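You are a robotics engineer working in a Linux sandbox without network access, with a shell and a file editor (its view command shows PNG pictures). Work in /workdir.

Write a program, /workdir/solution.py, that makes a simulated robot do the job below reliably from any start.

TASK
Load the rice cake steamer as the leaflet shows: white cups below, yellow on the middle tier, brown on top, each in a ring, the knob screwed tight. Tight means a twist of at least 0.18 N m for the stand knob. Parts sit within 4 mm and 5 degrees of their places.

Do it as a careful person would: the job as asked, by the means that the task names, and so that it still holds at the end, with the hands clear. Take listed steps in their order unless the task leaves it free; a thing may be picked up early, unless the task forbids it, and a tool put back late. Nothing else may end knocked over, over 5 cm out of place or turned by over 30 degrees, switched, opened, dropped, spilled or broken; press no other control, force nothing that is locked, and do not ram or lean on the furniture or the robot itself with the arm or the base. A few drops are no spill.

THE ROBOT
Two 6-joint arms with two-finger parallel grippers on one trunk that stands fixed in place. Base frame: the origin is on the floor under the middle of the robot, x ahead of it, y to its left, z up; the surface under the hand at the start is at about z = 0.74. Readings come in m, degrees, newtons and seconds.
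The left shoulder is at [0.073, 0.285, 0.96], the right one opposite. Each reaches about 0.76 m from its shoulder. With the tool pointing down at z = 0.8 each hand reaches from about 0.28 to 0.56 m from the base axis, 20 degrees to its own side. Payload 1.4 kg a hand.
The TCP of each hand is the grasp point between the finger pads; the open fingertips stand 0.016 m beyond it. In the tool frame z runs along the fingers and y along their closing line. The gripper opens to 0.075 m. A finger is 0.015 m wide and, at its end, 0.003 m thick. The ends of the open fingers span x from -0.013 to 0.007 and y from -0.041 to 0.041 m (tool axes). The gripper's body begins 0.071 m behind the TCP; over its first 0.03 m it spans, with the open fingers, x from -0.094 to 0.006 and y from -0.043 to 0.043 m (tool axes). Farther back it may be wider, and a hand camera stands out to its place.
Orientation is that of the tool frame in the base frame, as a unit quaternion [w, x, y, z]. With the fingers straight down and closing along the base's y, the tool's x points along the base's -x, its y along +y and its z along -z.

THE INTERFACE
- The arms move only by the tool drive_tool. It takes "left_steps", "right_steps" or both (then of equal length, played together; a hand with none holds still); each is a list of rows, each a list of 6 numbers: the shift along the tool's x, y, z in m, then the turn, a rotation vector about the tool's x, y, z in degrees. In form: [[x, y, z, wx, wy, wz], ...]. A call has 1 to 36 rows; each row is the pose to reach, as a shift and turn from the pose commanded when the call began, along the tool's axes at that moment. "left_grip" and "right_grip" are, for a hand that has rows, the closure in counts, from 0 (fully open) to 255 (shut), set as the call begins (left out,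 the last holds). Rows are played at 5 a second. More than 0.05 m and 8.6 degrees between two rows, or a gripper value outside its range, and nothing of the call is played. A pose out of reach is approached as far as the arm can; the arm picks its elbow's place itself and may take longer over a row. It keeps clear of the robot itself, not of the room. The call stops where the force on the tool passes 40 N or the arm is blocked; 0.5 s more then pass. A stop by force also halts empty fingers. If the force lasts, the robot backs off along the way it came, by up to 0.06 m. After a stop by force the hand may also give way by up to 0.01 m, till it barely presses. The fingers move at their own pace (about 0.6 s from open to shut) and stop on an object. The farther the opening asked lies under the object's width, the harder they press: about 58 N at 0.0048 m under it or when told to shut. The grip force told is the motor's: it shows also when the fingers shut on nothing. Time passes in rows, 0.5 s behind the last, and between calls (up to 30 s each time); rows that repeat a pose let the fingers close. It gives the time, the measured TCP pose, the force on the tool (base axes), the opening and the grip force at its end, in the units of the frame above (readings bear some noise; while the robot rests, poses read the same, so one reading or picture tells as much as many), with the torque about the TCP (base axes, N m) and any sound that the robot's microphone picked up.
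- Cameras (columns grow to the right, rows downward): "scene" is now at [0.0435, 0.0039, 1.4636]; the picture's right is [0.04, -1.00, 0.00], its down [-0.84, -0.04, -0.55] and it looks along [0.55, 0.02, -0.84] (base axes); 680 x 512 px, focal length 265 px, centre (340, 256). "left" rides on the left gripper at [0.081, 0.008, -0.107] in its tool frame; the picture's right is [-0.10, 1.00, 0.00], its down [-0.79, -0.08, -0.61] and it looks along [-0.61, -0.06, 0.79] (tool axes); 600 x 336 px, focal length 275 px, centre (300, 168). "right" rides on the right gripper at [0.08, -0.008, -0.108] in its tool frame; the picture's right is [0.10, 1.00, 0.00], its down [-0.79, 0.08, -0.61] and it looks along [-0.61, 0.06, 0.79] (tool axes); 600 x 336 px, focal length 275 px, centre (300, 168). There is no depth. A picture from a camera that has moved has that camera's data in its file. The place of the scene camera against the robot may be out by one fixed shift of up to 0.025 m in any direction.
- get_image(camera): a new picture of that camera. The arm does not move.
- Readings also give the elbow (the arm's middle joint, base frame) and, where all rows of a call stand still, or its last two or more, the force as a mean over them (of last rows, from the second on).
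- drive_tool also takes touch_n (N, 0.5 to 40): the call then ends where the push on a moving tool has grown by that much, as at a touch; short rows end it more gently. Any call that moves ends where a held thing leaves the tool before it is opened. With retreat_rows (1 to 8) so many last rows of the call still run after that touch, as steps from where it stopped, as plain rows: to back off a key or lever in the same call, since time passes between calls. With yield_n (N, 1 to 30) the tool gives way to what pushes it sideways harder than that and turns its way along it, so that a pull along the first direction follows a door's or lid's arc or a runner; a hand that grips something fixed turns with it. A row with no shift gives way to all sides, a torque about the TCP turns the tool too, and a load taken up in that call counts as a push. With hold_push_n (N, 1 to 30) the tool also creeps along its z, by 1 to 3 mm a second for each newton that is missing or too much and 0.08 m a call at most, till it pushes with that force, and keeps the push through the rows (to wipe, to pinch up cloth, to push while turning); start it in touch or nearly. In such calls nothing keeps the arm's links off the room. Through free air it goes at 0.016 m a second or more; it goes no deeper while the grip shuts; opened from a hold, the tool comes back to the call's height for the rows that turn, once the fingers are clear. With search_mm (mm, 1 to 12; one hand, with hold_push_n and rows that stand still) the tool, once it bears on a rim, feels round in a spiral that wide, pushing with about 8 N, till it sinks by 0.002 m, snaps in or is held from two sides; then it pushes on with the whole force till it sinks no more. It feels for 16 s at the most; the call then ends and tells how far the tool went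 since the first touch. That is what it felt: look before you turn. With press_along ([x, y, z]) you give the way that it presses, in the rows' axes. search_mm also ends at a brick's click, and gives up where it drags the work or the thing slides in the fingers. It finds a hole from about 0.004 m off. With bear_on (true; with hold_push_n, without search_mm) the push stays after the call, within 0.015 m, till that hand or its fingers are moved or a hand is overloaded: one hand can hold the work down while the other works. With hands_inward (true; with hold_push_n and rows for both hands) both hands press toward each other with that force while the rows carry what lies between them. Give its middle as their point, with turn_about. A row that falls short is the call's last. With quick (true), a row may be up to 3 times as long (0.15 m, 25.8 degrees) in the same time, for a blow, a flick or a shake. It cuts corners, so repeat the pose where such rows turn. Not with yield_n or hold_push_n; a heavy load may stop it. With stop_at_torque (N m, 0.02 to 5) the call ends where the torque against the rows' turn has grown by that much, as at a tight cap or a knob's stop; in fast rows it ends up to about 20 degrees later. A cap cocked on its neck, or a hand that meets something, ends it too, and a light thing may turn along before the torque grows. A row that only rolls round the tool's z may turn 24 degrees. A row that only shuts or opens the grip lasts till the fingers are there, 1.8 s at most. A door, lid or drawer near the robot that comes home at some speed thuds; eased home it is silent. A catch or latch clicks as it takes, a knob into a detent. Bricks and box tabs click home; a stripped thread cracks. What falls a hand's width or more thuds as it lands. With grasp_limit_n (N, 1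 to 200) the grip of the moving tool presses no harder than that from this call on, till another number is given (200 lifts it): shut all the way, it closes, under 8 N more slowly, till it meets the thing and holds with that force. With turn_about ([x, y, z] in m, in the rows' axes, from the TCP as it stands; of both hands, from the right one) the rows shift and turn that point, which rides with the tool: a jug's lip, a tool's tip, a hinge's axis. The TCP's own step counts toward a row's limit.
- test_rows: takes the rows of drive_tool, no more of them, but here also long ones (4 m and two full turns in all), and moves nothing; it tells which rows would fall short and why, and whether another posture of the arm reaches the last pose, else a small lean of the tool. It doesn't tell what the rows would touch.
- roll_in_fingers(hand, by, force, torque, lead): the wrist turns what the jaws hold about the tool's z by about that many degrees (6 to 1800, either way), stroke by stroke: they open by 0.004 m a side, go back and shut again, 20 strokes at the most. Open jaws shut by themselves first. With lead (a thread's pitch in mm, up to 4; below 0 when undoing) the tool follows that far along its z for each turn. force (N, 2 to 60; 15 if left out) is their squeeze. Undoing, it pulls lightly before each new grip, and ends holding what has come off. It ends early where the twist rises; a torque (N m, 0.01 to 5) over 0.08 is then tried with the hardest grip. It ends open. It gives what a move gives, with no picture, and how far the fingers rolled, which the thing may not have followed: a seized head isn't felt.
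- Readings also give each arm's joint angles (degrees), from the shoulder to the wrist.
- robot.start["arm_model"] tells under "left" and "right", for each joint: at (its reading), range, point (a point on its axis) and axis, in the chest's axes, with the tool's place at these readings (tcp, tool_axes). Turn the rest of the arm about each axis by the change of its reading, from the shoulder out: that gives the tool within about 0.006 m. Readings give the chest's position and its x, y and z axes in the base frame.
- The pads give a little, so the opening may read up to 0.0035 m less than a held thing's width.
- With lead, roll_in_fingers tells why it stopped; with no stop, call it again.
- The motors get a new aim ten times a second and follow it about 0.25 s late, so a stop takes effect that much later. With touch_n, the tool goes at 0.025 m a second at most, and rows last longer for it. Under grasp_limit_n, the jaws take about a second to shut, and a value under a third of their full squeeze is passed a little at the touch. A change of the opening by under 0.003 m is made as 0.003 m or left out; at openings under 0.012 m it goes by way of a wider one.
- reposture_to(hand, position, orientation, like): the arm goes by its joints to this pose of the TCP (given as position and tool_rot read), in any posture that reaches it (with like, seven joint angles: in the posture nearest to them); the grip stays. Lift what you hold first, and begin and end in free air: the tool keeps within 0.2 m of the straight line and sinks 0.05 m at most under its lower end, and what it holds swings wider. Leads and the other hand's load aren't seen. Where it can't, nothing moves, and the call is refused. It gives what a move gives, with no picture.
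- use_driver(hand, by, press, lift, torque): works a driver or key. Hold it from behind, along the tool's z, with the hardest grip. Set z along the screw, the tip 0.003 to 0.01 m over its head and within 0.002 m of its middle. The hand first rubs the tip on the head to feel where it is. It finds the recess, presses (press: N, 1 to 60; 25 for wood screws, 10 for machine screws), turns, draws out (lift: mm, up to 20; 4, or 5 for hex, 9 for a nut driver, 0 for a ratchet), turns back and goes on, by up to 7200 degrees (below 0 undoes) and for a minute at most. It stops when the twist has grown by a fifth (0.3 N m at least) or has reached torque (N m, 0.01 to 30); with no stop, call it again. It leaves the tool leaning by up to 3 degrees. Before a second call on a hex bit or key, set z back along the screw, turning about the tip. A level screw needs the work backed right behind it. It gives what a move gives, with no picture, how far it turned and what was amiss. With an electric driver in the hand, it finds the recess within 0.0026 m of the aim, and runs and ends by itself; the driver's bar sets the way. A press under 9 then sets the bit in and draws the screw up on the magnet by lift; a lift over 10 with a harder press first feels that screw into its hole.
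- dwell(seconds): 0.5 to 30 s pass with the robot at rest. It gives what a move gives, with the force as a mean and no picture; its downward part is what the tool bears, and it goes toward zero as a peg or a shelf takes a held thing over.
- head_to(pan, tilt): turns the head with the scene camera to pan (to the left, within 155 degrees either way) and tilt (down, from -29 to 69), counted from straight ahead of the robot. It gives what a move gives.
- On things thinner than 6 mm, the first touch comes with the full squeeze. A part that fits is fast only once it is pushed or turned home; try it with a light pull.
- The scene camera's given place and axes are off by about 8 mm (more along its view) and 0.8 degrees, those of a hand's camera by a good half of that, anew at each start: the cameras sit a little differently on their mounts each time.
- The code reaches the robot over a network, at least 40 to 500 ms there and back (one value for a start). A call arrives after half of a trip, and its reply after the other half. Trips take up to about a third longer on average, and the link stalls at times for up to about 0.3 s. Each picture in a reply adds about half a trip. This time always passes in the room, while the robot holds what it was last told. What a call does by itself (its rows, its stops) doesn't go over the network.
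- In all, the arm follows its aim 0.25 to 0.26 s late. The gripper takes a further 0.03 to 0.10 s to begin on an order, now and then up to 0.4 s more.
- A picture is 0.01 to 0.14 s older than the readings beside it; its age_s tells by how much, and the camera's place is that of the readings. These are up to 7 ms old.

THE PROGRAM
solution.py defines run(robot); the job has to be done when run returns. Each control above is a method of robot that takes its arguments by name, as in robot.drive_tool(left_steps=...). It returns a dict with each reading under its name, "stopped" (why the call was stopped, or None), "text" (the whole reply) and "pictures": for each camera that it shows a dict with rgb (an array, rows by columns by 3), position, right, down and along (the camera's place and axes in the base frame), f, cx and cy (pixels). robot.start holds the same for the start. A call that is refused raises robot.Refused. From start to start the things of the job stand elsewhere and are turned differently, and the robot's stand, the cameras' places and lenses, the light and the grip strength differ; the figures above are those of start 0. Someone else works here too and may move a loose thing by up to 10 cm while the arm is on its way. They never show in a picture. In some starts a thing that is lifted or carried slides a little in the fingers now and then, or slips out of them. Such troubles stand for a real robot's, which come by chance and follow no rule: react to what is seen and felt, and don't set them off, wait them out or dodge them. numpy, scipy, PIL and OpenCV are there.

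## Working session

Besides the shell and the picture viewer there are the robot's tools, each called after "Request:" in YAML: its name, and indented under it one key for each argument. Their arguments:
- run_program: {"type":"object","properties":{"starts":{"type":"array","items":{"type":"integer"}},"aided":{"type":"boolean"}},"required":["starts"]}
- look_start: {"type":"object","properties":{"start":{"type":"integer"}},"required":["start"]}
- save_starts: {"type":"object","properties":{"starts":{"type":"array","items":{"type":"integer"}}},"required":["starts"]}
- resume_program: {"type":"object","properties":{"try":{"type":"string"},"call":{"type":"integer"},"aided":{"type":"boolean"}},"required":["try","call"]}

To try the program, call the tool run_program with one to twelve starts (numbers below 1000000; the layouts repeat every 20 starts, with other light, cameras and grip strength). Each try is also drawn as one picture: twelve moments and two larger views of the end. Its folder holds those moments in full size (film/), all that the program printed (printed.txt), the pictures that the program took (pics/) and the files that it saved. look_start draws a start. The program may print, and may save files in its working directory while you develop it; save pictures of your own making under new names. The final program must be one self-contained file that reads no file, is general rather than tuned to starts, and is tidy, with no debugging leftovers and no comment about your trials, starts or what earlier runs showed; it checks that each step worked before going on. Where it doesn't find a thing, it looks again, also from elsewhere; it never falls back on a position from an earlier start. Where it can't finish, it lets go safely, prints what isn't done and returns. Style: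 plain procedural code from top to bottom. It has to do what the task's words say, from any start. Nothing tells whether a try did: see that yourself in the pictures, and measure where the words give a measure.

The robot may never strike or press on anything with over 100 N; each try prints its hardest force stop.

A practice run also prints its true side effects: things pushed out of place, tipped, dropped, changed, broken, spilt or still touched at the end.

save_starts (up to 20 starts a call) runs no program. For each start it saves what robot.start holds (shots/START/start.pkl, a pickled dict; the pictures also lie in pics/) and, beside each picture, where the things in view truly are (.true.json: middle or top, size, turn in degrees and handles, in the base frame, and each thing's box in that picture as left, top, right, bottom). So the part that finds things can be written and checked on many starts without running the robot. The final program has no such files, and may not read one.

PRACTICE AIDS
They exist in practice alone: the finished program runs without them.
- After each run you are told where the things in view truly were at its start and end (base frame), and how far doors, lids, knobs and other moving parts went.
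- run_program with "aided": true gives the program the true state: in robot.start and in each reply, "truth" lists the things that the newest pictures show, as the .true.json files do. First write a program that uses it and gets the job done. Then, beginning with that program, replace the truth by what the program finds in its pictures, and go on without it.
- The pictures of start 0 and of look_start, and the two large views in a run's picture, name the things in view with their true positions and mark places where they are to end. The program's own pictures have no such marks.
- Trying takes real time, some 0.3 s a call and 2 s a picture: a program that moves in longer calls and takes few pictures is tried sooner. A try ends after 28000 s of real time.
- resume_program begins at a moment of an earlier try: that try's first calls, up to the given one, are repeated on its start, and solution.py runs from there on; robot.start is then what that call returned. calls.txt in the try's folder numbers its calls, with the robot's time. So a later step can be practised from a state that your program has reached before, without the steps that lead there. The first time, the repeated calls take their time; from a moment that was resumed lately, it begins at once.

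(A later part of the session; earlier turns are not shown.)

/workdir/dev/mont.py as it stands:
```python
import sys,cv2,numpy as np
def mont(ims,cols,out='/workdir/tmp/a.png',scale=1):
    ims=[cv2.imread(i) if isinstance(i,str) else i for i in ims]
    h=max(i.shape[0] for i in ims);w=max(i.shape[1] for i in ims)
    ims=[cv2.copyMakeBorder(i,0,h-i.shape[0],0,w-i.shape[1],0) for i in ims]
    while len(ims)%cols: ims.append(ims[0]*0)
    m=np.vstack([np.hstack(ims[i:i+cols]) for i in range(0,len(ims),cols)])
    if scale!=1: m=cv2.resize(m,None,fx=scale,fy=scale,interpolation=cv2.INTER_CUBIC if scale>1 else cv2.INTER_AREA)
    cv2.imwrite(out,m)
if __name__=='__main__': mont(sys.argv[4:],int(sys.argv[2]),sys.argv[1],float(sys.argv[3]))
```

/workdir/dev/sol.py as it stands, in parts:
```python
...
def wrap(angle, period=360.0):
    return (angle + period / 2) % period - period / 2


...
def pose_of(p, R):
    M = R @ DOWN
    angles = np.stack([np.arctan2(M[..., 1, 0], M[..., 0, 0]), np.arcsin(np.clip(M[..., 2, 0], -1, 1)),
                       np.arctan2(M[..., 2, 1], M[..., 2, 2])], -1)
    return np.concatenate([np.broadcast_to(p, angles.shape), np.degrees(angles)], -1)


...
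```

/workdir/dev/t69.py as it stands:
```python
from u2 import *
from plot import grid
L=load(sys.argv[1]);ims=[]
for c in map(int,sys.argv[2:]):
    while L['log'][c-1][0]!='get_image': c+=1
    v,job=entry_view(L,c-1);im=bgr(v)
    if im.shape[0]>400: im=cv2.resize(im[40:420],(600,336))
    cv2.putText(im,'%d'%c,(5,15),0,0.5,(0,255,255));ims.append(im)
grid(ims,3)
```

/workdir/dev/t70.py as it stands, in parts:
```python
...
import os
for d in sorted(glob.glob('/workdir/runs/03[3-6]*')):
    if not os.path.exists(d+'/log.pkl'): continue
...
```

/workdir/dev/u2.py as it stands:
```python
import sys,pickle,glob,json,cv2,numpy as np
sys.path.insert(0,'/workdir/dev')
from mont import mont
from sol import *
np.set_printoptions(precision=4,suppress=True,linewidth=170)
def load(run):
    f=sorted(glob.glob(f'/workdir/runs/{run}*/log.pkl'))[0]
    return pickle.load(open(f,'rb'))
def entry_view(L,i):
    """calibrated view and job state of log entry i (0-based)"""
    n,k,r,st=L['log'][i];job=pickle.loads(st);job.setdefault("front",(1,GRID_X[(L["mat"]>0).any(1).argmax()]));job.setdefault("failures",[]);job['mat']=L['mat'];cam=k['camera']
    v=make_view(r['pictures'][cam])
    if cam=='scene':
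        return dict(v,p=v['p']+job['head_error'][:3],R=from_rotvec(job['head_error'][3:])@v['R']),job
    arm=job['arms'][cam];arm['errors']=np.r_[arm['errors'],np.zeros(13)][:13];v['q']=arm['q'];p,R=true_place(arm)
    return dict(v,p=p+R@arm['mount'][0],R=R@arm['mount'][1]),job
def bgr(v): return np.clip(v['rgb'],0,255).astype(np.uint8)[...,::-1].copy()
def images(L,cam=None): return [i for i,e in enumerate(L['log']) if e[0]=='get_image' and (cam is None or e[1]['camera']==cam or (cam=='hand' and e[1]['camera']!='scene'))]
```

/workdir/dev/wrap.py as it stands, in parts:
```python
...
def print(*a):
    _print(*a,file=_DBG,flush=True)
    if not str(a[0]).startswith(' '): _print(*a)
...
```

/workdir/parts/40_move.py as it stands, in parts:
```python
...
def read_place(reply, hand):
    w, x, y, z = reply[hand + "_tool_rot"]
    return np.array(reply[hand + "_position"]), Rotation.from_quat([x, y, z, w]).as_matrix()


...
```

Request:
run_program:
  starts: [81,82,83,87,90,60,70,78,117,106,115,74]
  aided: true

```text
start 81: the program ran to its end; ended at 1639 s after 851 calls; force stops 0; side effects: none; picture: runs/038_start81/film.png
truly, at the start (base frame, m): steamer stand middle [0.534, 0.192, 0.829], turned -2.0 degrees; white batter cup middle [0.34, -0.09, 0.764], turned 8.0 degrees; white batter cup middle [0.365, 0.046, 0.764], turned 32.0 degrees; white batter cup middle [0.604, -0.035, 0.764], turned 171.0 degrees; white batter cup middle [0.642, -0.144, 0.764], turned 18.0 degrees; steamer tier middle [0.559, 0.404, 0.771], turned -69.0 degrees; yellow batter cup middle [0.427, -0.208, 0.764], turned -5.0 degrees; yellow batter cup middle [0.496, -0.183, 0.764], turned 91.0 degrees; yellow batter cup middle [0.509, -0.033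, 0.764], turned 171.0 degrees; yellow batter cup middle [0.495, -0.103, 0.764], turned 91.0 degrees; steamer tier middle [0.406, 0.535, 0.771], turned -49.0 degrees; brown batter cup middle [0.342, -0.184, 0.764], turned 18.0 degrees; brown batter cup middle [0.363, 0.167, 0.764], turned 152.0 degrees; brown batter cup middle [0.561, 0.059, 0.764], turned -44.0 degrees; brown batter cup middle [0.398, -0.025, 0.764], turned 91.0 degrees; stand knob middle [0.375, 0.311, 0.762], turned 157.0 degrees
truly, at the end (base frame, m): steamer stand middle [0.535, 0.192, 0.829], turned -2.0 degrees; white batter cup middle [0.496, 0.158, 0.785], turned 28.0 degrees; steamer tier middle [0.535, 0.193, 0.873], turned -94.0 degrees; yellow batter cup middle [0.494, 0.16, 0.827], turned 138.0 degrees; steamer tier middle [0.535, 0.193, 0.831], turned -94.0 degrees; brown batter cup middle [0.494, 0.16, 0.869], turned 74.0 degrees; brown batter cup middle [0.567, 0.154, 0.869], turned 130.0 degrees; brown batter cup middle [0.5, 0.233, 0.869], turned -66.0 degrees; brown batter cup middle [0.572, 0.227, 0.869], turned 142.0 degrees; stand knob middle [0.535, 0.192, 0.906], turned 117.0 degrees
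The steamer is loaded and its knob is tight.

start 82: the program ran to its end; ended at 1582 s after 695 calls; force stops 0; side effects: none; picture: runs/038_start82/film.png
truly, at the start (base frame, m): steamer stand middle [0.365, 0.053, 0.829], turned -90.0 degrees; white batter cup middle [0.232, -0.249, 0.764], turned -62.0 degrees; white batter cup middle [0.224, 0.08, 0.764], turned -98.0 degrees; white batter cup middle [0.44, -0.172, 0.764], turned 90.0 degrees; white batter cup middle [0.446, -0.275, 0.764], turned -169.0 degrees; steamer tier middle [0.42, 0.253, 0.771], turned -70.0 degrees; yellow batter cup middle [0.472, -0.363, 0.764], turned -91.0 degrees; yellow batter cup middle [0.345, -0.332, 0.764], turned 90.0 degrees; yellow batter cup middle [0.344, -0.404, 0.754], turned 22.0 degrees; yellow batter cup middle [0.348, -0.228, 0.764], turned 132.0 degrees; steamer tier middle [0.27, 0.388, 0.771], turned -50.0 degrees; brown batter cup middle [0.213, -0.367, 0.764], turned -13.0 degrees; brown batter cup middle [0.316, -0.118, 0.764], turned 178.0 degrees; brown batter cup middle [0.47, -0.093, 0.764], turned 175.0 degrees; brown batter cup middle [0.21, -0.167, 0.764], turned -144.0 degrees; stand knob middle [0.236, 0.182, 0.762], turned -102.0 degrees
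truly, at the end (base frame, m): steamer stand middle [0.365, 0.053, 0.829], turned -90.0 degrees; white batter cup middle [0.4, 0.016, 0.785], turned 77.0 degrees; steamer tier middle [0.364, 0.053, 0.873], turned -87.0 degrees; steamer tier middle [0.365, 0.053, 0.831], turned -178.0 degrees; brown batter cup middle [0.329, 0.014, 0.869], turned 0.0 degrees; brown batter cup middle [0.398, 0.092, 0.869], turned -117.0 degrees; brown batter cup middle [0.403, 0.019, 0.869], turned -116.0 degrees; brown batter cup middle [0.324, 0.087, 0.869], turned -13.0 degrees; stand knob middle [0.365, 0.053, 0.906], turned -84.0 degrees; green napkin middle [0.538, -0.514, 0.763], its own corners [[0.553, -0.517, 0.741], [0.571, -0.41, 0.741], [0.506, -0.445, 0.754], [0.521, -0.633, 0.741]], 23% lying open
The steamer is loaded and its knob is tight.

start 83: the program ran to its end; ended at 1882 s after 900 calls; force stops 0; side effects: none; picture: runs/038_start83/film.png
truly, at the start (base frame, m): steamer stand middle [0.515, 0.053, 0.829], turned -90.0 degrees; white batter cup middle [0.4, -0.252, 0.764], turned 90.0 degrees; white batter cup middle [0.374, -0.036, 0.764], turned -165.0 degrees; white batter cup middle [0.59, -0.172, 0.764], turned 90.0 degrees; white batter cup middle [0.59, -0.252, 0.764], turned 90.0 degrees; steamer tier middle [0.57, 0.253, 0.771], turned -70.0 degrees; yellow batter cup middle [0.565, -0.342, 0.764], turned -155.0 degrees; yellow batter cup middle [0.49, -0.316, 0.764], turned -174.0 degrees; yellow batter cup middle [0.495, -0.172, 0.764], turned 90.0 degrees; yellow batter cup middle [0.482, -0.246, 0.764], turned -65.0 degrees; steamer tier middle [0.432, 0.486, 0.771], turned 22.0 degrees; brown batter cup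 middle [0.405, -0.36, 0.764], turned 78.0 degrees; brown batter cup middle [0.495, -0.092, 0.764], turned 90.0 degrees; brown batter cup middle [0.588, -0.08, 0.764], turned -99.0 degrees; brown batter cup middle [0.385, -0.177, 0.764], turned -26.0 degrees; stand knob middle [0.335, 0.23, 0.762], turned -168.0 degrees
truly, at the end (base frame, m): steamer stand middle [0.515, 0.053, 0.829], turned -91.0 degrees; white batter cup middle [0.477, 0.016, 0.785], turned 133.0 degrees; white batter cup middle [0.55, 0.017, 0.785], turned -142.0 degrees; steamer tier middle [0.515, 0.053, 0.831], turned -91.0 degrees; yellow batter cup middle [0.476, 0.017, 0.827], turned -111.0 degrees; yellow batter cup middle [0.55, 0.016, 0.827], turned -108.0 degrees; steamer tier middle [0.515, 0.053, 0.873], turned -91.0 degrees; brown batter cup middle [0.549, 0.016, 0.869], turned 81.0 degrees; brown batter cup middle [0.478, 0.091, 0.869], turned -1.0 degrees; brown batter cup middle [0.552, 0.091, 0.869], turned -64.0 degrees; brown batter cup middle [0.476, 0.017, 0.869], turned 16.0 degrees; stand knob middle [0.515, 0.053, 0.906], turned 150.0 degrees
The steamer is loaded and its knob is tight.

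start 87: the program ran to its end; ended at 1160 s after 605 calls; force stops 0; side effects: none; picture: runs/038_start87/film.png
truly, at the start (base frame, m): steamer stand middle [0.418, 0.158, 0.829], turned -90.0 degrees; white batter cup middle [0.302, -0.147, 0.764], turned 90.0 degrees; white batter cup middle [0.256, 0.081, 0.764], turned -1.0 degrees; white batter cup middle [0.492, -0.068, 0.764], turned 90.0 degrees; white batter cup middle [0.492, -0.148, 0.764], turned 90.0 degrees; steamer tier middle [0.474, 0.357, 0.771], turned -70.0 degrees; yellow batter cup middle [0.474, -0.236, 0.764], turned -161.0 degrees; yellow batter cup middle [0.397, -0.227, 0.764], turned 90.0 degrees; yellow batter cup middle [0.397, -0.067, 0.764], turned 90.0 degrees; yellow batter cup middle [0.397, -0.147, 0.764], turned 90.0 degrees; steamer tier middle [0.324, 0.493, 0.771], turned -50.0 degrees; brown batter cup middle [0.276, -0.219, 0.764], turned -139.0 degrees; brown batter cup middle [0.255, 0.162, 0.764], turned 141.0 degrees; brown batter cup middle [0.492, 0.012, 0.764], turned 90.0 degrees; brown batter cup middle [0.283, -0.075, 0.764], turned -5.0 degrees; stand knob middle [0.256, 0.332, 0.762], turned -179.0 degrees
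truly, at the end (base frame, m): steamer stand middle [0.418, 0.158, 0.829], turned -90.0 degrees; white batter cup middle [0.38, 0.121, 0.785], turned -34.0 degrees; steamer tier middle [0.418, 0.157, 0.873], turned -92.0 degrees; yellow batter cup middle [0.379, 0.123, 0.827], turned 74.0 degrees; steamer tier middle [0.418, 0.158, 0.831], turned 178.0 degrees; brown batter cup middle [0.452, 0.119, 0.869], turned -111.0 degrees; brown batter cup middle [0.382, 0.196, 0.869], turned 167.0 degrees; brown batter cup middle [0.455, 0.193, 0.869], turned 101.0 degrees; brown batter cup middle [0.378, 0.122, 0.869], turned 72.0 degrees; stand knob middle [0.418, 0.158, 0.906], turned 61.0 degrees; green napkin middle [0.588, -0.413, 0.763], its own corners [[0.603, -0.417, 0.741], [0.621, -0.31, 0.741], [0.556, -0.345, 0.754], [0.571, -0.533, 0.741]], 23% lying open
The steamer is loaded and its knob is tight.

start 90: the program ran to its end; ended at 1268 s after 646 calls; force stops 0; side effects: none; picture: runs/038_start90/film.png
truly, at the start (base frame, m): steamer stand middle [0.468, 0.062, 0.829], turned -90.0 degrees; white batter cup middle [0.323, -0.234, 0.764], turned -136.0 degrees; white batter cup middle [0.322, -0.046, 0.764], turned -31.0 degrees; white batter cup middle [0.542, -0.163, 0.764], turned 90.0 degrees; white batter cup middle [0.552, -0.25, 0.764], turned -142.0 degrees; steamer tier middle [0.524, 0.262, 0.771], turned -70.0 degrees; yellow batter cup middle [0.541, -0.323, 0.764], turned 90.0 degrees; yellow batter cup middle [0.431, -0.317, 0.764], turned 0.0 degrees; yellow batter cup middle [0.447, -0.163, 0.764], turned 90.0 degrees; yellow batter cup middle [0.466, -0.228, 0.764], turned -16.0 degrees; steamer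 tier middle [0.375, 0.398, 0.771], turned -50.0 degrees; brown batter cup middle [0.351, -0.322, 0.764], turned 90.0 degrees; brown batter cup middle [0.296, -0.145, 0.764], turned 143.0 degrees; brown batter cup middle [0.632, -0.282, 0.759], turned 108.0 degrees; brown batter cup middle [0.435, -0.431, 0.754], turned -5.0 degrees; stand knob middle [0.304, 0.125, 0.762], turned -64.0 degrees
truly, at the end (base frame, m): steamer stand middle [0.468, 0.063, 0.829], turned -91.0 degrees; white batter cup middle [0.504, 0.025, 0.785], turned -2.0 degrees; white batter cup middle [0.43, 0.026, 0.785], turned -129.0 degrees; steamer tier middle [0.467, 0.063, 0.831], turned -91.0 degrees; yellow batter cup middle [0.429, 0.026, 0.827], turned 133.0 degrees; yellow batter cup middle [0.503, 0.026, 0.827], turned 69.0 degrees; steamer tier middle [0.467, 0.063, 0.873], turned -91.0 degrees; brown batter cup middle [0.429, 0.026, 0.869], turned 135.0 degrees; brown batter cup middle [0.503, 0.099, 0.869], turned -147.0 degrees; brown batter cup middle [0.43, 0.101, 0.869], turned 104.0 degrees; brown batter cup middle [0.502, 0.026, 0.869], turned 102.0 degrees; stand knob middle [0.468, 0.063, 0.906], turned -88.0 degrees
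The steamer is loaded and its knob is tight.

start 60: the program ran to its end; ended at 1815 s after 953 calls; force stops 0; side effects: none; picture: runs/038_start60/film.png
truly, at the start (base frame, m): steamer stand middle [0.515, -0.004, 0.829], turned -89.0 degrees; white batter cup middle [0.414, -0.317, 0.764], turned -163.0 degrees; white batter cup middle [0.489, -0.157, 0.764], turned 21.0 degrees; white batter cup middle [0.594, -0.228, 0.764], turned 91.0 degrees; white batter cup middle [0.596, -0.308, 0.764], turned 91.0 degrees; steamer tier middle [0.566, 0.197, 0.771], turned -69.0 degrees; yellow batter cup middle [0.598, -0.416, 0.764], turned -60.0 degrees; yellow batter cup middle [0.514, -0.413, 0.764], turned 53.0 degrees; yellow batter cup middle [0.517, -0.233, 0.764], turned 30.0 degrees; yellow batter cup middle [0.501, -0.31, 0.764], turned 91.0 degrees; steamer tier middle [0.419, 0.411, 0.771], turned -5.0 degrees; brown batter cup middle [0.365, -0.408, 0.764], turned 99.0 degrees; brown batter cup middle [0.37, 0.029, 0.764], turned 85.0 degrees; brown batter cup middle [0.593, -0.148, 0.764], turned 91.0 degrees; brown batter cup middle [0.37, -0.235, 0.764], turned -164.0 degrees; stand knob middle [0.351, -0.075, 0.762], turned 66.0 degrees
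truly, at the end (base frame, m): steamer stand middle [0.514, -0.008, 0.829], turned -93.0 degrees; white batter cup middle [0.479, 0.03, 0.785], turned 40.0 degrees; white batter cup middle [0.475, -0.043, 0.785], turned 38.0 degrees; white batter cup middle [0.548, -0.046, 0.785], turned 108.0 degrees; steamer tier middle [0.514, -0.008, 0.831], turned -92.0 degrees; yellow batter cup middle [0.549, -0.045, 0.827], turned 37.0 degrees; yellow batter cup middle [0.476, -0.042, 0.827], turned 104.0 degrees; yellow batter cup middle [0.478, 0.031, 0.827], turned 157.0 degrees; steamer tier middle [0.514, -0.008, 0.873], turned -89.0 degrees; brown batter cup middle [0.477, -0.044, 0.869], turned 148.0 degrees; brown batter cup middle [0.476, 0.03, 0.869], turned 82.0 degrees; brown batter cup middle [0.549, 0.031, 0.869], turned 114.0 degrees; brown batter cup middle [0.551, -0.042, 0.869], turned -141.0 degrees; stand knob middle [0.514, -0.008, 0.906], turned 51.0 degrees
The steamer is loaded and its knob is tight.

start 70: the program ran to its end; ended at 1288 s after 653 calls; force stops 0; side effects: none; picture: runs/038_start70/film.png
truly, at the start (base frame, m): steamer stand middle [0.468, 0.062, 0.829], turned -90.0 degrees; white batter cup middle [0.323, -0.234, 0.764], turned -136.0 degrees; white batter cup middle [0.322, -0.046, 0.764], turned -31.0 degrees; white batter cup middle [0.542, -0.163, 0.764], turned 90.0 degrees; white batter cup middle [0.552, -0.25, 0.764], turned -142.0 degrees; steamer tier middle [0.524, 0.262, 0.771], turned -70.0 degrees; yellow batter cup middle [0.541, -0.323, 0.764], turned 90.0 degrees; yellow batter cup middle [0.431, -0.317, 0.764], turned 0.0 degrees; yellow batter cup middle [0.447, -0.163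, 0.764], turned 90.0 degrees; yellow batter cup middle [0.466, -0.228, 0.764], turned -16.0 degrees; steamer tier middle [0.375, 0.398, 0.771], turned -50.0 degrees; brown batter cup middle [0.351, -0.322, 0.764], turned 90.0 degrees; brown batter cup middle [0.296, -0.145, 0.764], turned 143.0 degrees; brown batter cup middle [0.632, -0.282, 0.759], turned 108.0 degrees; brown batter cup middle [0.435, -0.431, 0.754], turned -5.0 degrees; stand knob middle [0.304, 0.125, 0.762], turned -64.0 degrees
truly, at the end (base frame, m): steamer stand middle [0.468, 0.062, 0.829], turned -91.0 degrees; white batter cup middle [0.503, 0.026, 0.785], turned 133.0 degrees; white batter cup middle [0.431, 0.024, 0.785], turned 122.0 degrees; steamer tier middle [0.469, 0.062, 0.873], turned -105.0 degrees; yellow batter cup middle [0.426, 0.031, 0.827], turned 45.0 degrees; yellow batter cup middle [0.498, 0.02, 0.827], turned 62.0 degrees; steamer tier middle [0.468, 0.062, 0.831], turned 83.0 degrees; brown batter cup middle [0.424, 0.035, 0.869], turned 137.0 degrees; brown batter cup middle [0.494, 0.017, 0.869], turned 171.0 degrees; brown batter cup middle [0.442, 0.108, 0.869], turned -166.0 degrees; brown batter cup middle [0.513, 0.088, 0.869], turned 54.0 degrees; stand knob middle [0.468, 0.062, 0.906], turned -90.0 degrees
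The steamer is loaded and its knob is tight.

start 78: the program ran to its end; ended at 1296 s after 669 calls; force stops 0; side effects: none; picture: runs/038_start78/film.png
truly, at the start (base frame, m): steamer stand middle [0.465, 0.053, 0.829], turned -90.0 degrees; white batter cup middle [0.297, -0.253, 0.764], turned 20.0 degrees; white batter cup middle [0.329, -0.069, 0.764], turned 74.0 degrees; white batter cup middle [0.54, -0.172, 0.764], turned 90.0 degrees; white batter cup middle [0.55, -0.259, 0.764], turned 121.0 degrees; steamer tier middle [0.52, 0.253, 0.771], turned -70.0 degrees; yellow batter cup middle [0.378, -0.363, 0.764], turned 81.0 degrees; yellow batter cup middle [0.462, -0.365, 0.764], turned 151.0 degrees; yellow batter cup middle [0.445, -0.172, 0.764], turned 90.0 degrees; yellow batter cup middle [0.476, -0.261, 0.764], turned -9.0 degrees; steamer tier middle [0.37, 0.388, 0.771], turned -50.0 degrees; brown batter cup middle [0.304, -0.345, 0.764], turned 158.0 degrees; brown batter cup middle [0.454, -0.102, 0.764], turned -142.0 degrees; brown batter cup middle [0.549, -0.081, 0.764], turned -93.0 degrees; brown batter cup middle [0.316, -0.163, 0.764], turned -16.0 degrees; stand knob middle [0.282, 0.119, 0.762], turned 113.0 degrees
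truly, at the end (base frame, m): steamer stand middle [0.465, 0.053, 0.829], turned -90.0 degrees; white batter cup middle [0.428, 0.017, 0.785], turned 3.0 degrees; white batter cup middle [0.5, 0.016, 0.785], turned -179.0 degrees; steamer tier middle [0.464, 0.053, 0.873], turned -89.0 degrees; yellow batter cup middle [0.5, 0.016, 0.827], turned -170.0 degrees; yellow batter cup middle [0.427, 0.017, 0.827], turned 25.0 degrees; steamer tier middle [0.465, 0.054, 0.831], turned 89.0 degrees; brown batter cup middle [0.5, 0.017, 0.869], turned -60.0 degrees; brown batter cup middle [0.427, 0.015, 0.869], turned -106.0 degrees; brown batter cup middle [0.426, 0.089, 0.869], turned -123.0 degrees; brown batter cup middle [0.5, 0.091, 0.869], turned 50.0 degrees; stand knob middle [0.465, 0.053, 0.906], turned 106.0 degrees
The steamer is loaded and its knob is tight.

start 117: the program ran to its end; ended at 1432 s after 699 calls; force stops 0; side effects: none; picture: runs/038_start117/film.png
truly, at the start (base frame, m): steamer stand middle [0.515, 0.103, 0.829], turned -90.0 degrees; white batter cup middle [0.395, -0.225, 0.764], turned -67.0 degrees; white batter cup middle [0.367, 0.17, 0.764], turned -31.0 degrees; white batter cup middle [0.59, -0.122, 0.764], turned 90.0 degrees; white batter cup middle [0.59, -0.202, 0.764], turned 90.0 degrees; steamer tier middle [0.57, 0.303, 0.771], turned -70.0 degrees; yellow batter cup middle [0.582, -0.312, 0.764], turned -61.0 degrees; yellow batter cup middle [0.495, -0.282, 0.764], turned 90.0 degrees; yellow batter cup middle [0.495, -0.122, 0.764], turned 90.0 degrees; yellow batter cup middle [0.495, -0.202, 0.764], turned 90.0 degrees; steamer tier middle [0.42, 0.438, 0.771], turned -50.0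 degrees; brown batter cup middle [0.346, -0.314, 0.764], turned -78.0 degrees; brown batter cup middle [0.363, -0.048, 0.764], turned 28.0 degrees; brown batter cup middle [0.662, -0.065, 0.764], turned -91.0 degrees; brown batter cup middle [0.368, -0.136, 0.764], turned -98.0 degrees; stand knob middle [0.367, 0.269, 0.762], turned -113.0 degrees
truly, at the end (base frame, m): steamer stand middle [0.515, 0.103, 0.829], turned -90.0 degrees; white batter cup middle [0.551, 0.067, 0.785], turned -56.0 degrees; white batter cup middle [0.476, 0.066, 0.785], turned 120.0 degrees; steamer tier middle [0.515, 0.103, 0.831], turned -95.0 degrees; yellow batter cup middle [0.547, 0.064, 0.827], turned 91.0 degrees; yellow batter cup middle [0.474, 0.069, 0.827], turned 115.0 degrees; steamer tier middle [0.514, 0.103, 0.873], turned -4.0 degrees; brown batter cup middle [0.474, 0.07, 0.869], turned -33.0 degrees; brown batter cup middle [0.552, 0.137, 0.869], turned 111.0 degrees; brown batter cup middle [0.479, 0.144, 0.869], turned -78.0 degrees; brown batter cup middle [0.547, 0.064, 0.869], turned -68.0 degrees; stand knob middle [0.515, 0.103, 0.906], turned -160.0 degrees
The steamer is loaded and its knob is tight.

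start 106: the program ran to its end; ended at 2451 s after 1287 calls; force stops 0; side effects: none; picture: runs/038_start106/film.png
truly, at the start (base frame, m): steamer stand middle [0.558, 0.195, 0.829], turned -89.0 degrees; white batter cup middle [0.365, -0.102, 0.764], turned -8.0 degrees; white batter cup middle [0.342, 0.149, 0.764], turned 39.0 degrees; white batter cup middle [0.576, -0.018, 0.764], turned 90.0 degrees; white batter cup middle [0.576, -0.098, 0.764], turned 90.0 degrees; steamer tier middle [0.555, 0.407, 0.771], turned -70.0 degrees; yellow batter cup middle [0.629, -0.19, 0.764], turned -142.0 degrees; yellow batter cup middle [0.463, -0.201, 0.764], turned 177.0 degrees; yellow batter cup middle [0.454, -0.271, 0.754], turned 82.0 degrees; yellow batter cup middle [0.5, -0.132, 0.764], turned 178.0 degrees; steamer tier middle [0.405, 0.542, 0.771], turned -50.0 degrees; brown batter cup middle [0.353, -0.169, 0.764], turned -11.0 degrees; brown batter cup middle [0.43, 0.057, 0.764], turned -156.0 degrees; brown batter cup middle [0.636, 0.047, 0.764], turned 100.0 degrees; brown batter cup middle [0.39, -0.034, 0.764], turned -168.0 degrees; stand knob middle [0.336, 0.216, 0.762], turned 36.0 degrees
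truly, at the end (base frame, m): steamer stand middle [0.561, 0.197, 0.829], turned -90.0 degrees; white batter cup middle [0.524, 0.161, 0.785], turned 138.0 degrees; steamer tier middle [0.561, 0.197, 0.831], turned -90.0 degrees; yellow batter cup middle [0.523, 0.16, 0.827], turned -132.0 degrees; steamer tier middle [0.561, 0.197, 0.873], turned -89.0 degrees; brown batter cup middle [0.524, 0.161, 0.869], turned 52.0 degrees; brown batter cup middle [0.596, 0.235, 0.869], turned -107.0 degrees; brown batter cup middle [0.523, 0.234, 0.869], turned 100.0 degrees; brown batter cup middle [0.597, 0.162, 0.869], turned -166.0 degrees; stand knob middle [0.561, 0.197, 0.906], turned 12.0 degrees
The steamer is loaded and its knob is tight.

start 115: the program ran to its end; ended at 1699 s after 893 calls; force stops 0; side effects: none; picture: runs/038_start115/film.png
truly, at the start (base frame, m): steamer stand middle [0.507, 0.059, 0.829], turned -88.0 degrees; white batter cup middle [0.402, -0.249, 0.764], turned 92.0 degrees; white batter cup middle [0.35, 0.083, 0.764], turned 174.0 degrees; white batter cup middle [0.589, -0.163, 0.764], turned 92.0 degrees; white batter cup middle [0.592, -0.243, 0.764], turned 92.0 degrees; steamer tier middle [0.556, 0.261, 0.771], turned -68.0 degrees; yellow batter cup middle [0.577, -0.33, 0.764], turned -144.0 degrees; yellow batter cup middle [0.5, -0.326, 0.764], turned 92.0 degrees; yellow batter cup middle [0.494, -0.166, 0.764], turned 92.0 degrees; yellow batter cup middle [0.484, -0.263, 0.764], turned -93.0 degrees; steamer tier middle [0.402, 0.391, 0.771], turned -48.0 degrees; brown batter cup middle [0.405, -0.329, 0.764], turned 92.0 degrees; brown batter cup middle [0.518, -0.091, 0.764],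 turned 23.0 degrees; brown batter cup middle [0.679, -0.271, 0.76], turned 123.0 degrees; brown batter cup middle [0.399, -0.169, 0.764], turned 92.0 degrees; stand knob middle [0.378, 0.183, 0.762], turned 1.0 degrees
truly, at the end (base frame, m): steamer stand middle [0.508, 0.059, 0.829], turned -89.0 degrees; white batter cup middle [0.471, 0.023, 0.785], turned 135.0 degrees; white batter cup middle [0.545, 0.023, 0.785], turned 144.0 degrees; steamer tier middle [0.508, 0.059, 0.831], turned -89.0 degrees; yellow batter cup middle [0.544, 0.024, 0.827], turned -147.0 degrees; yellow batter cup middle [0.47, 0.022, 0.827], turned 113.0 degrees; steamer tier middle [0.508, 0.06, 0.873], turned -85.0 degrees; brown batter cup middle [0.474, 0.02, 0.869], turned 138.0 degrees; brown batter cup middle [0.541, 0.099, 0.869], turned 72.0 degrees; brown batter cup middle [0.467, 0.093, 0.869], turned 115.0 degrees; brown batter cup middle [0.547, 0.027, 0.869], turned 119.0 degrees; stand knob middle [0.508, 0.059, 0.906], turned -51.0 degrees
The steamer is loaded and its knob is tight.

start 74: the program ran to its end; ended at 1219 s after 657 calls; force stops 0; side effects: none; picture: runs/038_start74/film.png
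truly, at the start (base frame, m): steamer stand middle [0.468, 0.142, 0.829], turned 97.0 degrees; white batter cup middle [0.33, -0.152, 0.764], turned -10.0 degrees; white batter cup middle [0.297, -0.006, 0.764], turned -170.0 degrees; white batter cup middle [0.544, -0.063, 0.764], turned 91.0 degrees; white batter cup middle [0.579, -0.16, 0.764], turned -94.0 degrees; steamer tier middle [0.516, 0.361, 0.771], turned -69.0 degrees; yellow batter cup middle [0.49, -0.215, 0.764], turned -169.0 degrees; yellow batter cup middle [0.419, -0.251, 0.764], turned -84.0 degrees; yellow batter cup middle [0.378, -0.068, 0.764], turned 111.0 degrees; yellow batter cup middle [0.455, -0.128, 0.764], turned -172.0 degrees; steamer tier middle [0.386, 0.571, 0.771], turned 176.0 degrees; brown batter cup middle [0.314, -0.238, 0.764], turned -126.0 degrees; brown batter cup middle [0.316, 0.217, 0.764], turned -62.0 degrees; brown batter cup middle [0.599, 0.009, 0.764], turned -119.0 degrees; brown batter cup middle [0.5, -0.298, 0.754], turned 48.0 degrees; stand knob middle [0.333, 0.359, 0.762], turned 171.0 degrees
truly, at the end (base frame, m): steamer stand middle [0.467, 0.143, 0.829], turned 97.0 degrees; white batter cup middle [0.434, 0.103, 0.785], turned -150.0 degrees; white batter cup middle [0.508, 0.111, 0.785], turned -24.0 degrees; steamer tier middle [0.468, 0.143, 0.873], turned -83.0 degrees; yellow batter cup middle [0.436, 0.104, 0.827], turned -135.0 degrees; steamer tier middle [0.468, 0.143, 0.831], turned 96.0 degrees; brown batter cup middle [0.499, 0.183, 0.869], turned -16.0 degrees; brown batter cup middle [0.507, 0.111, 0.869], turned -57.0 degrees; brown batter cup middle [0.425, 0.175, 0.869], turned 132.0 degrees; brown batter cup middle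 [0.435, 0.101, 0.869], turned 96.0 degrees; stand knob middle [0.467, 0.143, 0.906], turned 112.0 degrees
The steamer is loaded and its knob is tight.
```

```bash
cd /workdir; cp -r parts tmp/parts_run038; cd dev; sed -i 's#runs/03\[3-6\]\*#runs/038*#' t70.py; timeout 550 python3 t70.py 2>&1 | cut -c1-200 | sed -e 's/  */ /g'; cd ..; for d in runs/038*; do echo $d $(grep -c 'take FAILED' $d/debug.txt) takefail $(grep -c 'put_in_ring FAILED' $d/debug.txt) ringfail $(grep -c '\] survey' $d/debug.txt) surveys $(grep -c 'find_stand' $d/debug.txt) findstand $(grep -c 'feel_for_post False' $d/debug.txt) postfail $(grep -c 'check_ring False' $d/debug.txt) perched $(grep -c 'straight .* off' $d/debug.txt) misses $(grep 'STEP' $d/debug.txt | sed -e 's/.*t=//; s/ call.*//' | tr '\n' ' '); done
```

```text
038_start117 349 left steame F 200 grip call 347 t since grip 1.2..3.1 row 5 / 8 
 from [ 0.415 0.44 0.785 20.126 21.67 1.438] to [ 0.427 0.444 0.838 20.046 24.052 1.513] open 0.0207 0.0045 0.1 
 cup [0.42, 0.437, 0.771] 0 -> [[([0.422, 0.438, 0.771], 0)], [([0.422, 0.438, 0.771], 0)]] []
038_start117 478 left brown F 20 grip call 475 t since grip 3.7..6.0 row 5 / 23 
 from [ 0.401 -0.033 0.825 -43.808 6.942 0.567] to [ 0.418 -0.009 0.895 -42.961 7.651 0.299] open 0.0454 0.0437 0.0 
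 cup [0.404, -0.028, 0.808] 0 -> [[([0.42, -0.02, 0.764], 0)], [([0.42, -0.02, 0.764], 0)]] []
038_start60 212 left steame F 200 grip call 210 t since grip 1.0..2.8 row 6 / 8 
 from [ 0.411 0.424 0.789 -40.039 36.361 2.796] to [ 0.421 0.427 0.84 -41.636 37.118 5.31 ] open 0.0207 0.003 0.2 
 cup [0.419, 0.411, 0.771] 0 -> [[([0.424, 0.416, 0.771], 0)], [([0.424, 0.416, 0.771], 0)]] []
038_start78 121 left white F 20 grip call 119 t since grip 1.0..2.9 row 8 / 8 
 from [ 0.324 -0.072 0.782 -55.199 16.737 -0.732] to [ 0.328 -0.074 0.83 -55.099 17.605 -0.68 ] open 0.046 0.0445 0.0 
 cup [0.329, -0.069, 0.764] 0 -> [[([0.343, -0.063, 0.764], 0)], [([0.343, -0.063, 0.764], 0)]] []
038_start82 276 right yellow F 20 grip call 274 t since grip 1.5..3.8 row 6 / 8 
 from [ 0.34 -0.407 0.772 -57.422 23.537 1.995] to [ 0.343 -0.408 0.818 -57.653 23.783 2.316] open 0.0461 0.0432 0.0 
 cup [0.344, -0.404, 0.754] 0 -> [[([0.341, -0.408, 0.754], 0)], [([0.341, -0.408, 0.754], 0)]] []
038_start82 400 right brown F 20 grip call 398 t since grip 1.4..3.5 row 7 / 8 
 from [ 0.466 -0.085 0.781 26.697 9.378 -0.222] to [ 0.468 -0.086 0.827 26.697 9.378 -0.222] open 0.0457 0.0428 0.0 
 cup [0.471, -0.094, 0.764] 0 -> [[([0.47, -0.075, 0.764], 0)], [([0.47, -0.075, 0.764], 0)]] []
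038_start82 413 right brown F 20 grip call 411 t since grip 1.4..3.5 row 7 / 8 
 from [ 0.466 -0.064 0.783 -1.643 9.149 1.855] to [ 0.468 -0.065 0.828 -1.762 9.27 1.869] open 0.0461 0.043 0.0 
 cup [0.47, -0.076, 0.764] 0 -> [[([0.476, -0.067, 0.764], 0)], [([0.476, -0.067, 0.764], 0)]] []
038_start83 404 left brown F 20 grip call 401 t since grip 4.2..6.3 row 6 / 16 
 from [ 0.382 -0.182 0.832 -53.473 32.205 -1.768] to [ 0.472 -0.102 0.916 -41.893 33.128 -1.796] open 0.0459 0.0429 0.0 
 cup [0.385, -0.178, 0.811] 0 -> [[([0.46, -0.143, 0.771], 79)], [([0.46, -0.144, 0.771], 79)]] []
038_start83 434 right brown F 20 grip call 424 t since grip 16.3..18.1 row 7 / 7 
 from [ 0.488 -0.165 0.821 16.324 49.781 3.097] to [ 0.489 -0.163 0.79 16.829 50.362 3.172] open 0.0464 0.0446 0.1 
 cup [0.481, -0.168, 0.811] 34 -> [[([0.466, -0.178, 0.764], 0)], [([0.466, -0.178, 0.764], 0)]] []
038_start83 492 left brown F 20 grip call 490 t since grip 1.2..3.3 row 7 / 8 
 from [ 0.424 -0.06 0.781 48.756 29.184 -2.728] to [ 0.428 -0.06 0.834 49.744 29.037 -4.1 ] open 0.0459 0.044 0.0 
 cup [0.428, -0.051, 0.764] 0 -> [[([0.416, -0.04, 0.764], 0)], [([0.416, -0.04, 0.764], 0)]] []
038_start83 577 right brown F 20 grip call 575 t since grip 1.2..3.1 row 6 / 8 
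 from [ 0.491 -0.098 0.776 40.614 34.235 1.388] to [ 0.494 -0.099 0.819 40.416 34.667 1.285] open 0.0464 0.0435 0.1 
 cup [0.496, -0.092, 0.764] 0 -> [[([0.493, -0.091, 0.764], 0)], [([0.493, -0.091, 0.764], 0)]] []
runs/038_start106 0 takefail 0 ringfail 1 surveys 0 findstand 0 postfail 0 perched 16 misses 156 421 484 826 878 1071
runs/038_start115 0 takefail 0 ringfail 1 surveys 0 findstand 0 postfail 0 perched 11 misses 72 359 410 731 787 1046
runs/038_start117 1 takefail 1 ringfail 3 surveys 0 findstand 0 postfail 0 perched 9 misses 78 344 396 665 752 990
runs/038_start60 1 takefail 1 ringfail 2 surveys 0 findstand 0 postfail 0 perched 11 misses 73 396 510 766 822 996
runs/038_start70 0 takefail 0 ringfail 1 surveys 0 findstand 0 postfail 0 perched 3 misses 75 369 424 647 699 898
runs/038_start74 1 takefail 0 ringfail 2 surveys 0 findstand 0 postfail 1 perched 3 misses 70 357 407 610 656 902
runs/038_start78 1 takefail 0 ringfail 3 surveys 0 findstand 0 postfail 0 perched 3 misses 138 414 469 697 738 918
runs/038_start81 1 takefail 0 ringfail 2 surveys 0 findstand 0 postfail 0 perched 12 misses 74 392 548 802 851 1051
runs/038_start82 4 takefail 0 ringfail 4 surveys 0 findstand 0 postfail 1 perched 8 misses 87 423 479 726 780 1125
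runs/038_start83 2 takefail 1 ringfail 5 surveys 0 findstand 0 postfail 0 perched 13 misses 79 415 468 755 807 1309
runs/038_start87 0 takefail 0 ringfail 1 surveys 0 findstand 0 postfail 0 perched 1 misses 76 354 402 610 655 798
runs/038_start90 1 takefail 0 ringfail 2 surveys 0 findstand 0 postfail 0 perched 4 misses 74 325 372 648 695 904
```

```bash
cd /workdir; for s in 106 60 115 81; do d=runs/038_start$s; echo == $s; awk '/STEP fit_knob/{n=1} n' $d/debug.txt | grep -c 'drive_tool stopped'; awk '/STEP fit_knob/{n=1} n' $d/debug.txt | grep 'tighten\|plan_stroke\|screw_down\|knob_is' | cut -c1-140 | tr '\n' ';' | cut -c1-1500; echo; done; awk '/STEP fit_knob/{n=1} n' runs/038_start106/debug.txt | sed -n '14,40p' | cut -c1-230
```

```text
== 106
27
  [588] plan_stroke (array([48.0513, 30.    ,  0.    ]), array([-71.9487,  30.    ,   0.    ])) (0.0s);  [613] tighten 0.09 (0.1s);  [638] tighten 0.08 (0.1s);  [663] tighten 0.07 (0.1s);  [688] tighten 0.05 (0.1s);  [713] tighten 0.08 (0.1s);  [738] tighten 0.09 (0.1s);  [763] tighten 0.08 (0.1s);  [788] tighten 0.07 (0.1s);  [813] tighten 0.06 (0.1s);  [838] tighten 0.09 (0.1s);  [863] tighten 0.09 (0.1s);  [888] tighten 0.08 (0.1s);  [913] tighten 0.07 (0.1s);  [938] tighten 0.07 (0.1s);  [963] tighten 0.1 (0.1s);  [988] tighten 0.05 (0.1s);  [1013] tighten 0.07 (0.1s);  [1038] tighten 0.09 (0.1s);  [1063] tighten 0.1 (0.1s);  [1088] tighten 0.07 (0.1s);  [1113] tighten 0.07 (0.1s);  [1138] tighten 0.04 (0.1s);  [1163] tighten 0.06 (0.1s);  [1188] tighten 0.07 (0.1s);  [1213] tighten 0.09 (0.1s);  [1238] tighten 0.08 (0.1s);  [1270] tighten 0.33 (0.1s);  [1280] tighten 0.47 (0.0s);  [1283] screw_down 0.47 (4.2s);  [1286] knob_is_home True (0.1s);

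== 60
11
  [581] plan_stroke (array([18.5923, 35.    ,  0.    ]), array([-86.4077,  35.    ,   0.    ])) (0.0s);  [606] tighten 0.06 (0.1s);  [631] tighten 0.08 (0.1s);  [663] tighten 0.08 (0.1s);  [688] tighten 0.07 (0.1s);  [720] tighten 0.06 (0.1s);  [752] tighten 0.08 (0.1s);  [777] tighten 0.05 (0.1s);  [802] tighten 0.07 (0.1s);  [841] tighten 0.06 (0.1s);  [901] tighten 0.04 (0.1s);  [933] tighten 0.39 (0.1s);  [943] tighten 0.49 (0.0s);  [946] screw_down 0.49 (2.6s);  [952] knob_is_home True (0.1s);

== 115
11
  [572] plan_stroke (array([39.2985, 30.    ,  0.    ]), array([-95.7015,  30.    ,   0.    ])) (0.0s);  [604] tighten 0.06 (0.1s);  [629] tighten 0.07 (0.1s);  [654] tighten 0.05 (0.1s);  [693] tighten 0.05 (0.1s);  [725] tighten 0.03 (0.1s);  [750] tighten 0.05 (0.1s);  [775] tighten 0.04 (0.1s);  [814] tighten 0.04 (0.1s);  [839] tighten 0.08 (0.1s);  [865] tighten 0.07 (0.1s);  [885] tighten 0.49 (0.1s);  [888] screw_down 0.49 (2.3s);  [891] knob_is_home True (0.2s);

== 81
8
  [586] plan_stroke (array([54.8038, 30.    ,  0.    ]), array([-80.1962,  30.    ,   0.    ])) (0.0s);  [611] tighten 0.08 (0.1s);  [636] tighten 0.06 (0.1s);  [661] tighten 0.08 (0.1s);  [707] tighten 0.08 (0.1s);  [739] tighten 0.07 (0.1s);  [764] tighten 0.04 (0.1s);  [789] tighten 0.08 (0.1s);  [844] tighten 0.45 (0.1s);  [847] screw_down 0.45 (2.0s);  [850] knob_is_home True (0.2s);

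  [565] sink n=2 off [ 0.4 -1.9  8.3]
  [567] see_again held True 0.56 [ 0.4 -0.1 -0.2] lean 0.3
  [574] see_again held True 0.55 [ 0.3 -0.1 -0.1] lean 0.4
  [574] see_top True [-0.   1.  -0.5] 0.2
  [575] trim True n=0 from [-0.1 -0.3] z 8.1 to [-0.1 -0.3]
  [577] sink n=2 off [ 1.3 -0.4  8. ]
  [580] see_again held True 0.56 [ 0.3 -0.  -0.1] lean 0.2
  [583] see_again held True 0.56 [ 0.1 -0.  -0. ] lean 0.4
  [583] see_top True [ 0.  -0.6  0.9] -0.1
  [585] trim True n=1 from [0.1 1.4] z 9.0 to [0.1 0.2]
  [586] sink n=1 off [ 1.9 -0.3 -0.3]
  [588] see_again held True 0.56 [ 0.2 -0.1  0. ] lean 2.3
  [588] feel_for_post True (1.2s)
  [588] plan_stroke (array([48.0513, 30.    ,  0.    ]), array([-71.9487,  30.    ,   0.    ])) (0.0s)
  [593] drive_tool stopped in row 6 (left hand): the torque grew by the amount asked; the commanded pose is now the measured one ['stopped in row 6 (left hand): the torque grew by the amount asked; the commanded pose is now the me
  [613] tighten 0.09 (0.1s)
  [618] drive_tool stopped in row 19 (left hand): the torque grew by the amount asked; the commanded pose is now the measured one ['stopped in row 19 (left hand): the torque grew by the amount asked; the commanded pose is now the 
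  [638] tighten 0.08 (0.1s)
  [643] drive_tool stopped in row 14 (left hand): the torque grew by the amount asked; the commanded pose is now the measured one ['stopped in row 14 (left hand): the torque grew by the amount asked; the commanded pose is now the 
  [663] tighten 0.07 (0.1s)
  [668] drive_tool stopped in row 19 (left hand): the torque grew by the amount asked; the commanded pose is now the measured one ['stopped in row 19 (left hand): the torque grew by the amount asked; the commanded pose is now the 
  [688] tighten 0.05 (0.1s)
  [693] drive_tool stopped in row 11 (left hand): the torque grew by the amount asked; the commanded pose is now the measured one ['stopped in row 11 (left hand): the torque grew by the amount asked; the commanded pose is now the 
  [713] tighten 0.08 (0.1s)
  [718] drive_tool stopped in row 4 (left hand): the torque grew by the amount asked; the commanded pose is now the measured one ['stopped in row 4 (left hand): the torque grew by the amount asked; the commanded pose is now the me
  [738] tighten 0.09 (0.1s)
  [743] drive_tool stopped in row 8 (left hand): the torque grew by the amount asked; the commanded pose is now the measured one ['stopped in row 8 (left hand): the torque grew by the amount asked; the commanded pose is now the me
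```

```bash
cd /workdir/dev; cat > t75.py <<'E'
from u2 import *
import os,re
for d in sorted(glob.glob('/workdir/runs/03[458]*')):
    txt=open(d+'/debug.txt').read()
    m=re.search(r'\[(\d+)\] plan_stroke',txt);T=[(int(a),float(b)) for a,b in re.findall(r'\[(\d+)\] tighten (\S+)',txt)]
    if not m or not T: continue
    log=load(os.path.basename(d))['log'];a=int(m.group(1));b=next((c for c,t in T if t>0.2),T[-1][0])
    turned=0;prev=None;stops=[];tk=0;lastk=None
    for n,k,r,st in log[a:b]:
        if n!='drive_tool': continue
        h='left' if 'left_steps' in k else 'right'
        hd=pose_of(*read_place(r,h))[3]
        if prev is not None and r[h+'_finger_force']>20 and h+'_grip' not in k: turned+=wrap(prev-hd)
        prev=hd
        if r['stopped']: stops.append(int(turned))
    print(os.path.basename(d),'turned',int(turned),'stops',len(stops),stops[-3:],[t for c,t in T if t>0.12])
E
timeout 550 python3 t75.py
```

```text
034_start68 turned 2190 stops 1 [2177] [0.5]
034_start69 turned 2203 stops 2 [2, 2165] [0.48]
034_start70 turned 2223 stops 1 [2210] [0.5]
034_start71 turned 2195 stops 1 [2182] [0.47]
034_start72 turned 2173 stops 1 [2148] [0.46]
034_start73 turned 2223 stops 7 [1723, 1774, 2208] [0.47]
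034_start74 turned 2196 stops 1 [2193] [0.45]
034_start76 turned 2255 stops 1 [2242] [0.49]
034_start77 turned 2214 stops 16 [1691, 1889, 2198] [0.47]
034_start78 turned 2185 stops 17 [2050, 2092, 2160] [0.47]
034_start79 turned 2205 stops 4 [803, 2092, 2177] [0.47]
035_start115 turned 2184 stops 1 [2165] [0.5]
035_start135 turned 2190 stops 4 [1162, 1612, 2177] [0.53]
035_start80 turned 2333 stops 5 [982, 1166, 2294] [0.46]
035_start83 turned 2232 stops 10 [1931, 2146, 2215] [0.45]
035_start84 turned 2201 stops 2 [1496, 2196] [0.45]
035_start85 turned 2196 stops 1 [2192] [0.46]
035_start86 turned 2153 stops 20 [1838, 2054, 2125] [0.46]
035_start87 turned 2189 stops 1 [2182] [0.45]
035_start90 turned 2257 stops 1 [2219] [0.45]
035_start95 turned 2204 stops 20 [1886, 2087, 2166] [0.34]
038_start106 turned 2147 stops 27 [1800, 1870, 2109] [0.33, 0.47]
038_start115 turned 2198 stops 11 [1940, 2082, 2176] [0.49]
038_start117 turned 2228 stops 2 [972, 2190] [0.38, 0.47]
038_start60 turned 2316 stops 11 [1406, 2041, 2277] [0.39, 0.49]
038_start70 turned 2226 stops 1 [2208] [0.49]
038_start74 turned 2190 stops 1 [2183] [0.45]
038_start78 turned 2212 stops 1 [2176] [0.51]
038_start81 turned 2128 stops 8 [1230, 1355, 2106] [0.45]
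038_start82 turned 2193 stops 1 [2168] [0.49]
038_start83 turned 2239 stops 6 [1836, 2110, 2200] [0.23, 0.55]
038_start87 turned 2198 stops 1 [2176] [0.48]
038_start90 turned 2217 stops 1 [2200] [0.48]
```

```bash
cd /workdir; F='trim True\|sink\|see_top True\|check_ring True\|stops so far'; grep -v "$F" runs/036_start83/debug.txt | awk -F'[][]' '$2>=521 && $2<=640' | cut -c1-170 | head -50; cd dev; python3 t69.py 036_start83 523 527 531 535 540 545
```

```text
  [521] drive_tool stopped in row 8 (left hand): the held thing left the tool; the commanded pose is now the measured one ['stopped in row 8 (left hand): the held thing l
  [521] straight False off [ 4.7 -4.2  8.9] room 27.8 (0.0s)
  [521] take FAILED (0.7s)
  [525] notice fresh [(None, array([0.336, 0.231]))] missing ['brown'] (2.5s)
  [535] notice fresh [('white', array([ 0.344, -0.131]))] missing ['brown'] (0.9s)
  [538] find_fallen 0.44 [ 0.348 -0.181  0.768] dir -180 lean 66 (0.7s)
  [538] survey True n=6 missing [] (10.1s)
  [538] any_grip left [ 0.335 -0.181  0.773] lean 66 -> [  6.   6. -11.] -0.29 (0.0s)
  [538] any_grip right [ 0.335 -0.181  0.773] lean 66 -> [  1. -29.  13.] -0.09 (0.0s)
  [538] any_grip left [ 0.335 -0.181  0.773] lean 66 -> [-175.  -26.    6.] 0.56 (0.0s)
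  [538] any_grip right [ 0.335 -0.181  0.773] lean 66 -> [ 0. 21.  0.] 0.43 (0.0s)
  [538] any_grip left [ 0.344 -0.131  0.772] lean 27 -> [ 41. -20. -13.] -0.50 (0.0s)
  [538] any_grip right [ 0.344 -0.131  0.772] lean 27 -> [ 41. -20. -13.] -0.50 (0.0s)
  [538] plan_move right brown [ 0.406 -0.359  0.778] take [-10.  20.] leave [37. 20.] ring 3 (0.1s)
  [541] see_again  True 0.77 [-0.1 -0.   0.1] lean 1.3
  [544] see_again  True 0.70 [-0.  -0.1 -0.1] lean 1.4
  [550] see_again held True 0.59 [ 1.   0.8 -2.3] lean 1.7
  [557] any_grip left [ 0.335 -0.181  0.773] lean 66 -> [  6.   6. -11.] -0.29 (0.0s)
  [557] any_grip right [ 0.335 -0.181  0.773] lean 66 -> [  1. -29.  13.] -0.09 (0.0s)
  [557] any_grip left [ 0.335 -0.181  0.773] lean 66 -> [-175.  -26.    6.] 0.56 (0.0s)
  [557] any_grip right [ 0.335 -0.181  0.773] lean 66 -> [ 0. 21.  0.] 0.43 (0.0s)
  [557] any_grip left [ 0.344 -0.131  0.772] lean 27 -> [ 41. -20. -13.] -0.50 (0.0s)
  [557] any_grip right [ 0.344 -0.131  0.772] lean 27 -> [ 41. -20. -13.] -0.50 (0.0s)
  [557] plan_move right brown [ 0.588 -0.08   0.778] take [68. 35.] leave [ 5. 35.] ring 2 (0.1s)
  [561] see_again  True 0.79 [ 0.1  0.3 -0.2] lean 0.6
  [564] see_again  True 0.56 [-0.1  0.9 -0.3] lean 0.7
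  [572] see_again held True 0.45 [ 0.8  0.2 -1. ] lean 2.6
  [578] straight True off [4.8 0.3 4.5] room 6.6 (0.0s)
  [581] any_grip left [ 0.335 -0.181  0.773] lean 66 -> [  6.   6. -11.] -0.29 (0.0s)
  [581] any_grip right [ 0.335 -0.181  0.773] lean 66 -> [  1. -29.  13.] -0.09 (0.0s)
  [581] any_grip left [ 0.335 -0.181  0.773] lean 66 -> [-175.  -26.    6.] 0.56 (0.0s)
  [581] any_grip right [ 0.335 -0.181  0.773] lean 66 -> [ 0. 21.  0.] 0.43 (0.0s)
  [581] any_grip left [ 0.344 -0.131  0.772] lean 27 -> [ 41. -20. -13.] -0.50 (0.0s)
  [581] any_grip right [ 0.344 -0.131  0.772] lean 27 -> [ 41. -20. -13.] -0.50 (0.0s)
  [581] plan_move right brown [ 0.496 -0.093  0.777] take [63. 30.] leave [31. 30.] ring None (0.2s)
  [584] see_again  True 0.72 [ 0.2  0.3 -0.3] lean 1.2
  [587] see_again  True 0.55 [-0.5 -0.4 -0.2] lean 0.7
  [598] set_down [ 0.408 -0.024  0.75 ] [31. 30.  0.] lean 1
  [598] any_grip left [ 0.335 -0.181  0.773] lean 66 -> [  6.   6. -11.] -0.29 (0.0s)
  [598] any_grip right [ 0.335 -0.181  0.773] lean 66 -> [  1. -29.  13.] -0.09 (0.0s)
  [598] any_grip left [ 0.335 -0.181  0.773] lean 66 -> [-175.  -26.    6.] 0.56 (0.0s)
  [598] any_grip right [ 0.335 -0.181  0.773] lean 66 -> [ 0. 21.  0.] 0.43 (0.0s)
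  [598] any_grip left [ 0.344 -0.131  0.772] lean 27 -> [ 41. -20. -13.] -0.50 (0.0s)
  [598] any_grip right [ 0.344 -0.131  0.772] lean 27 -> [ 41. -20. -13.] -0.50 (0.0s)
  [598] plan_move left brown [ 0.408 -0.024  0.778] take [24. 30.] leave [-30.  30.] ring 0 (0.1s)
  [602] see_again  True 0.72 [ 0.1  0.1 -0.1] lean 0.5
  [605] see_again  True 0.56 [ 0.5  0.7 -0.7] lean 0.7
  [613] see_again held True 0.57 [ 3.7 -2.4 -2. ] lean 2.2
  [619] straight True off [ 2.7 -2.5 12.8] room 19.9 (0.0s)
  [621] any_grip left [ 0.335 -0.181  0.773] lean 66 -> [  6.   6. -11.] -0.29 (0.0s)
```

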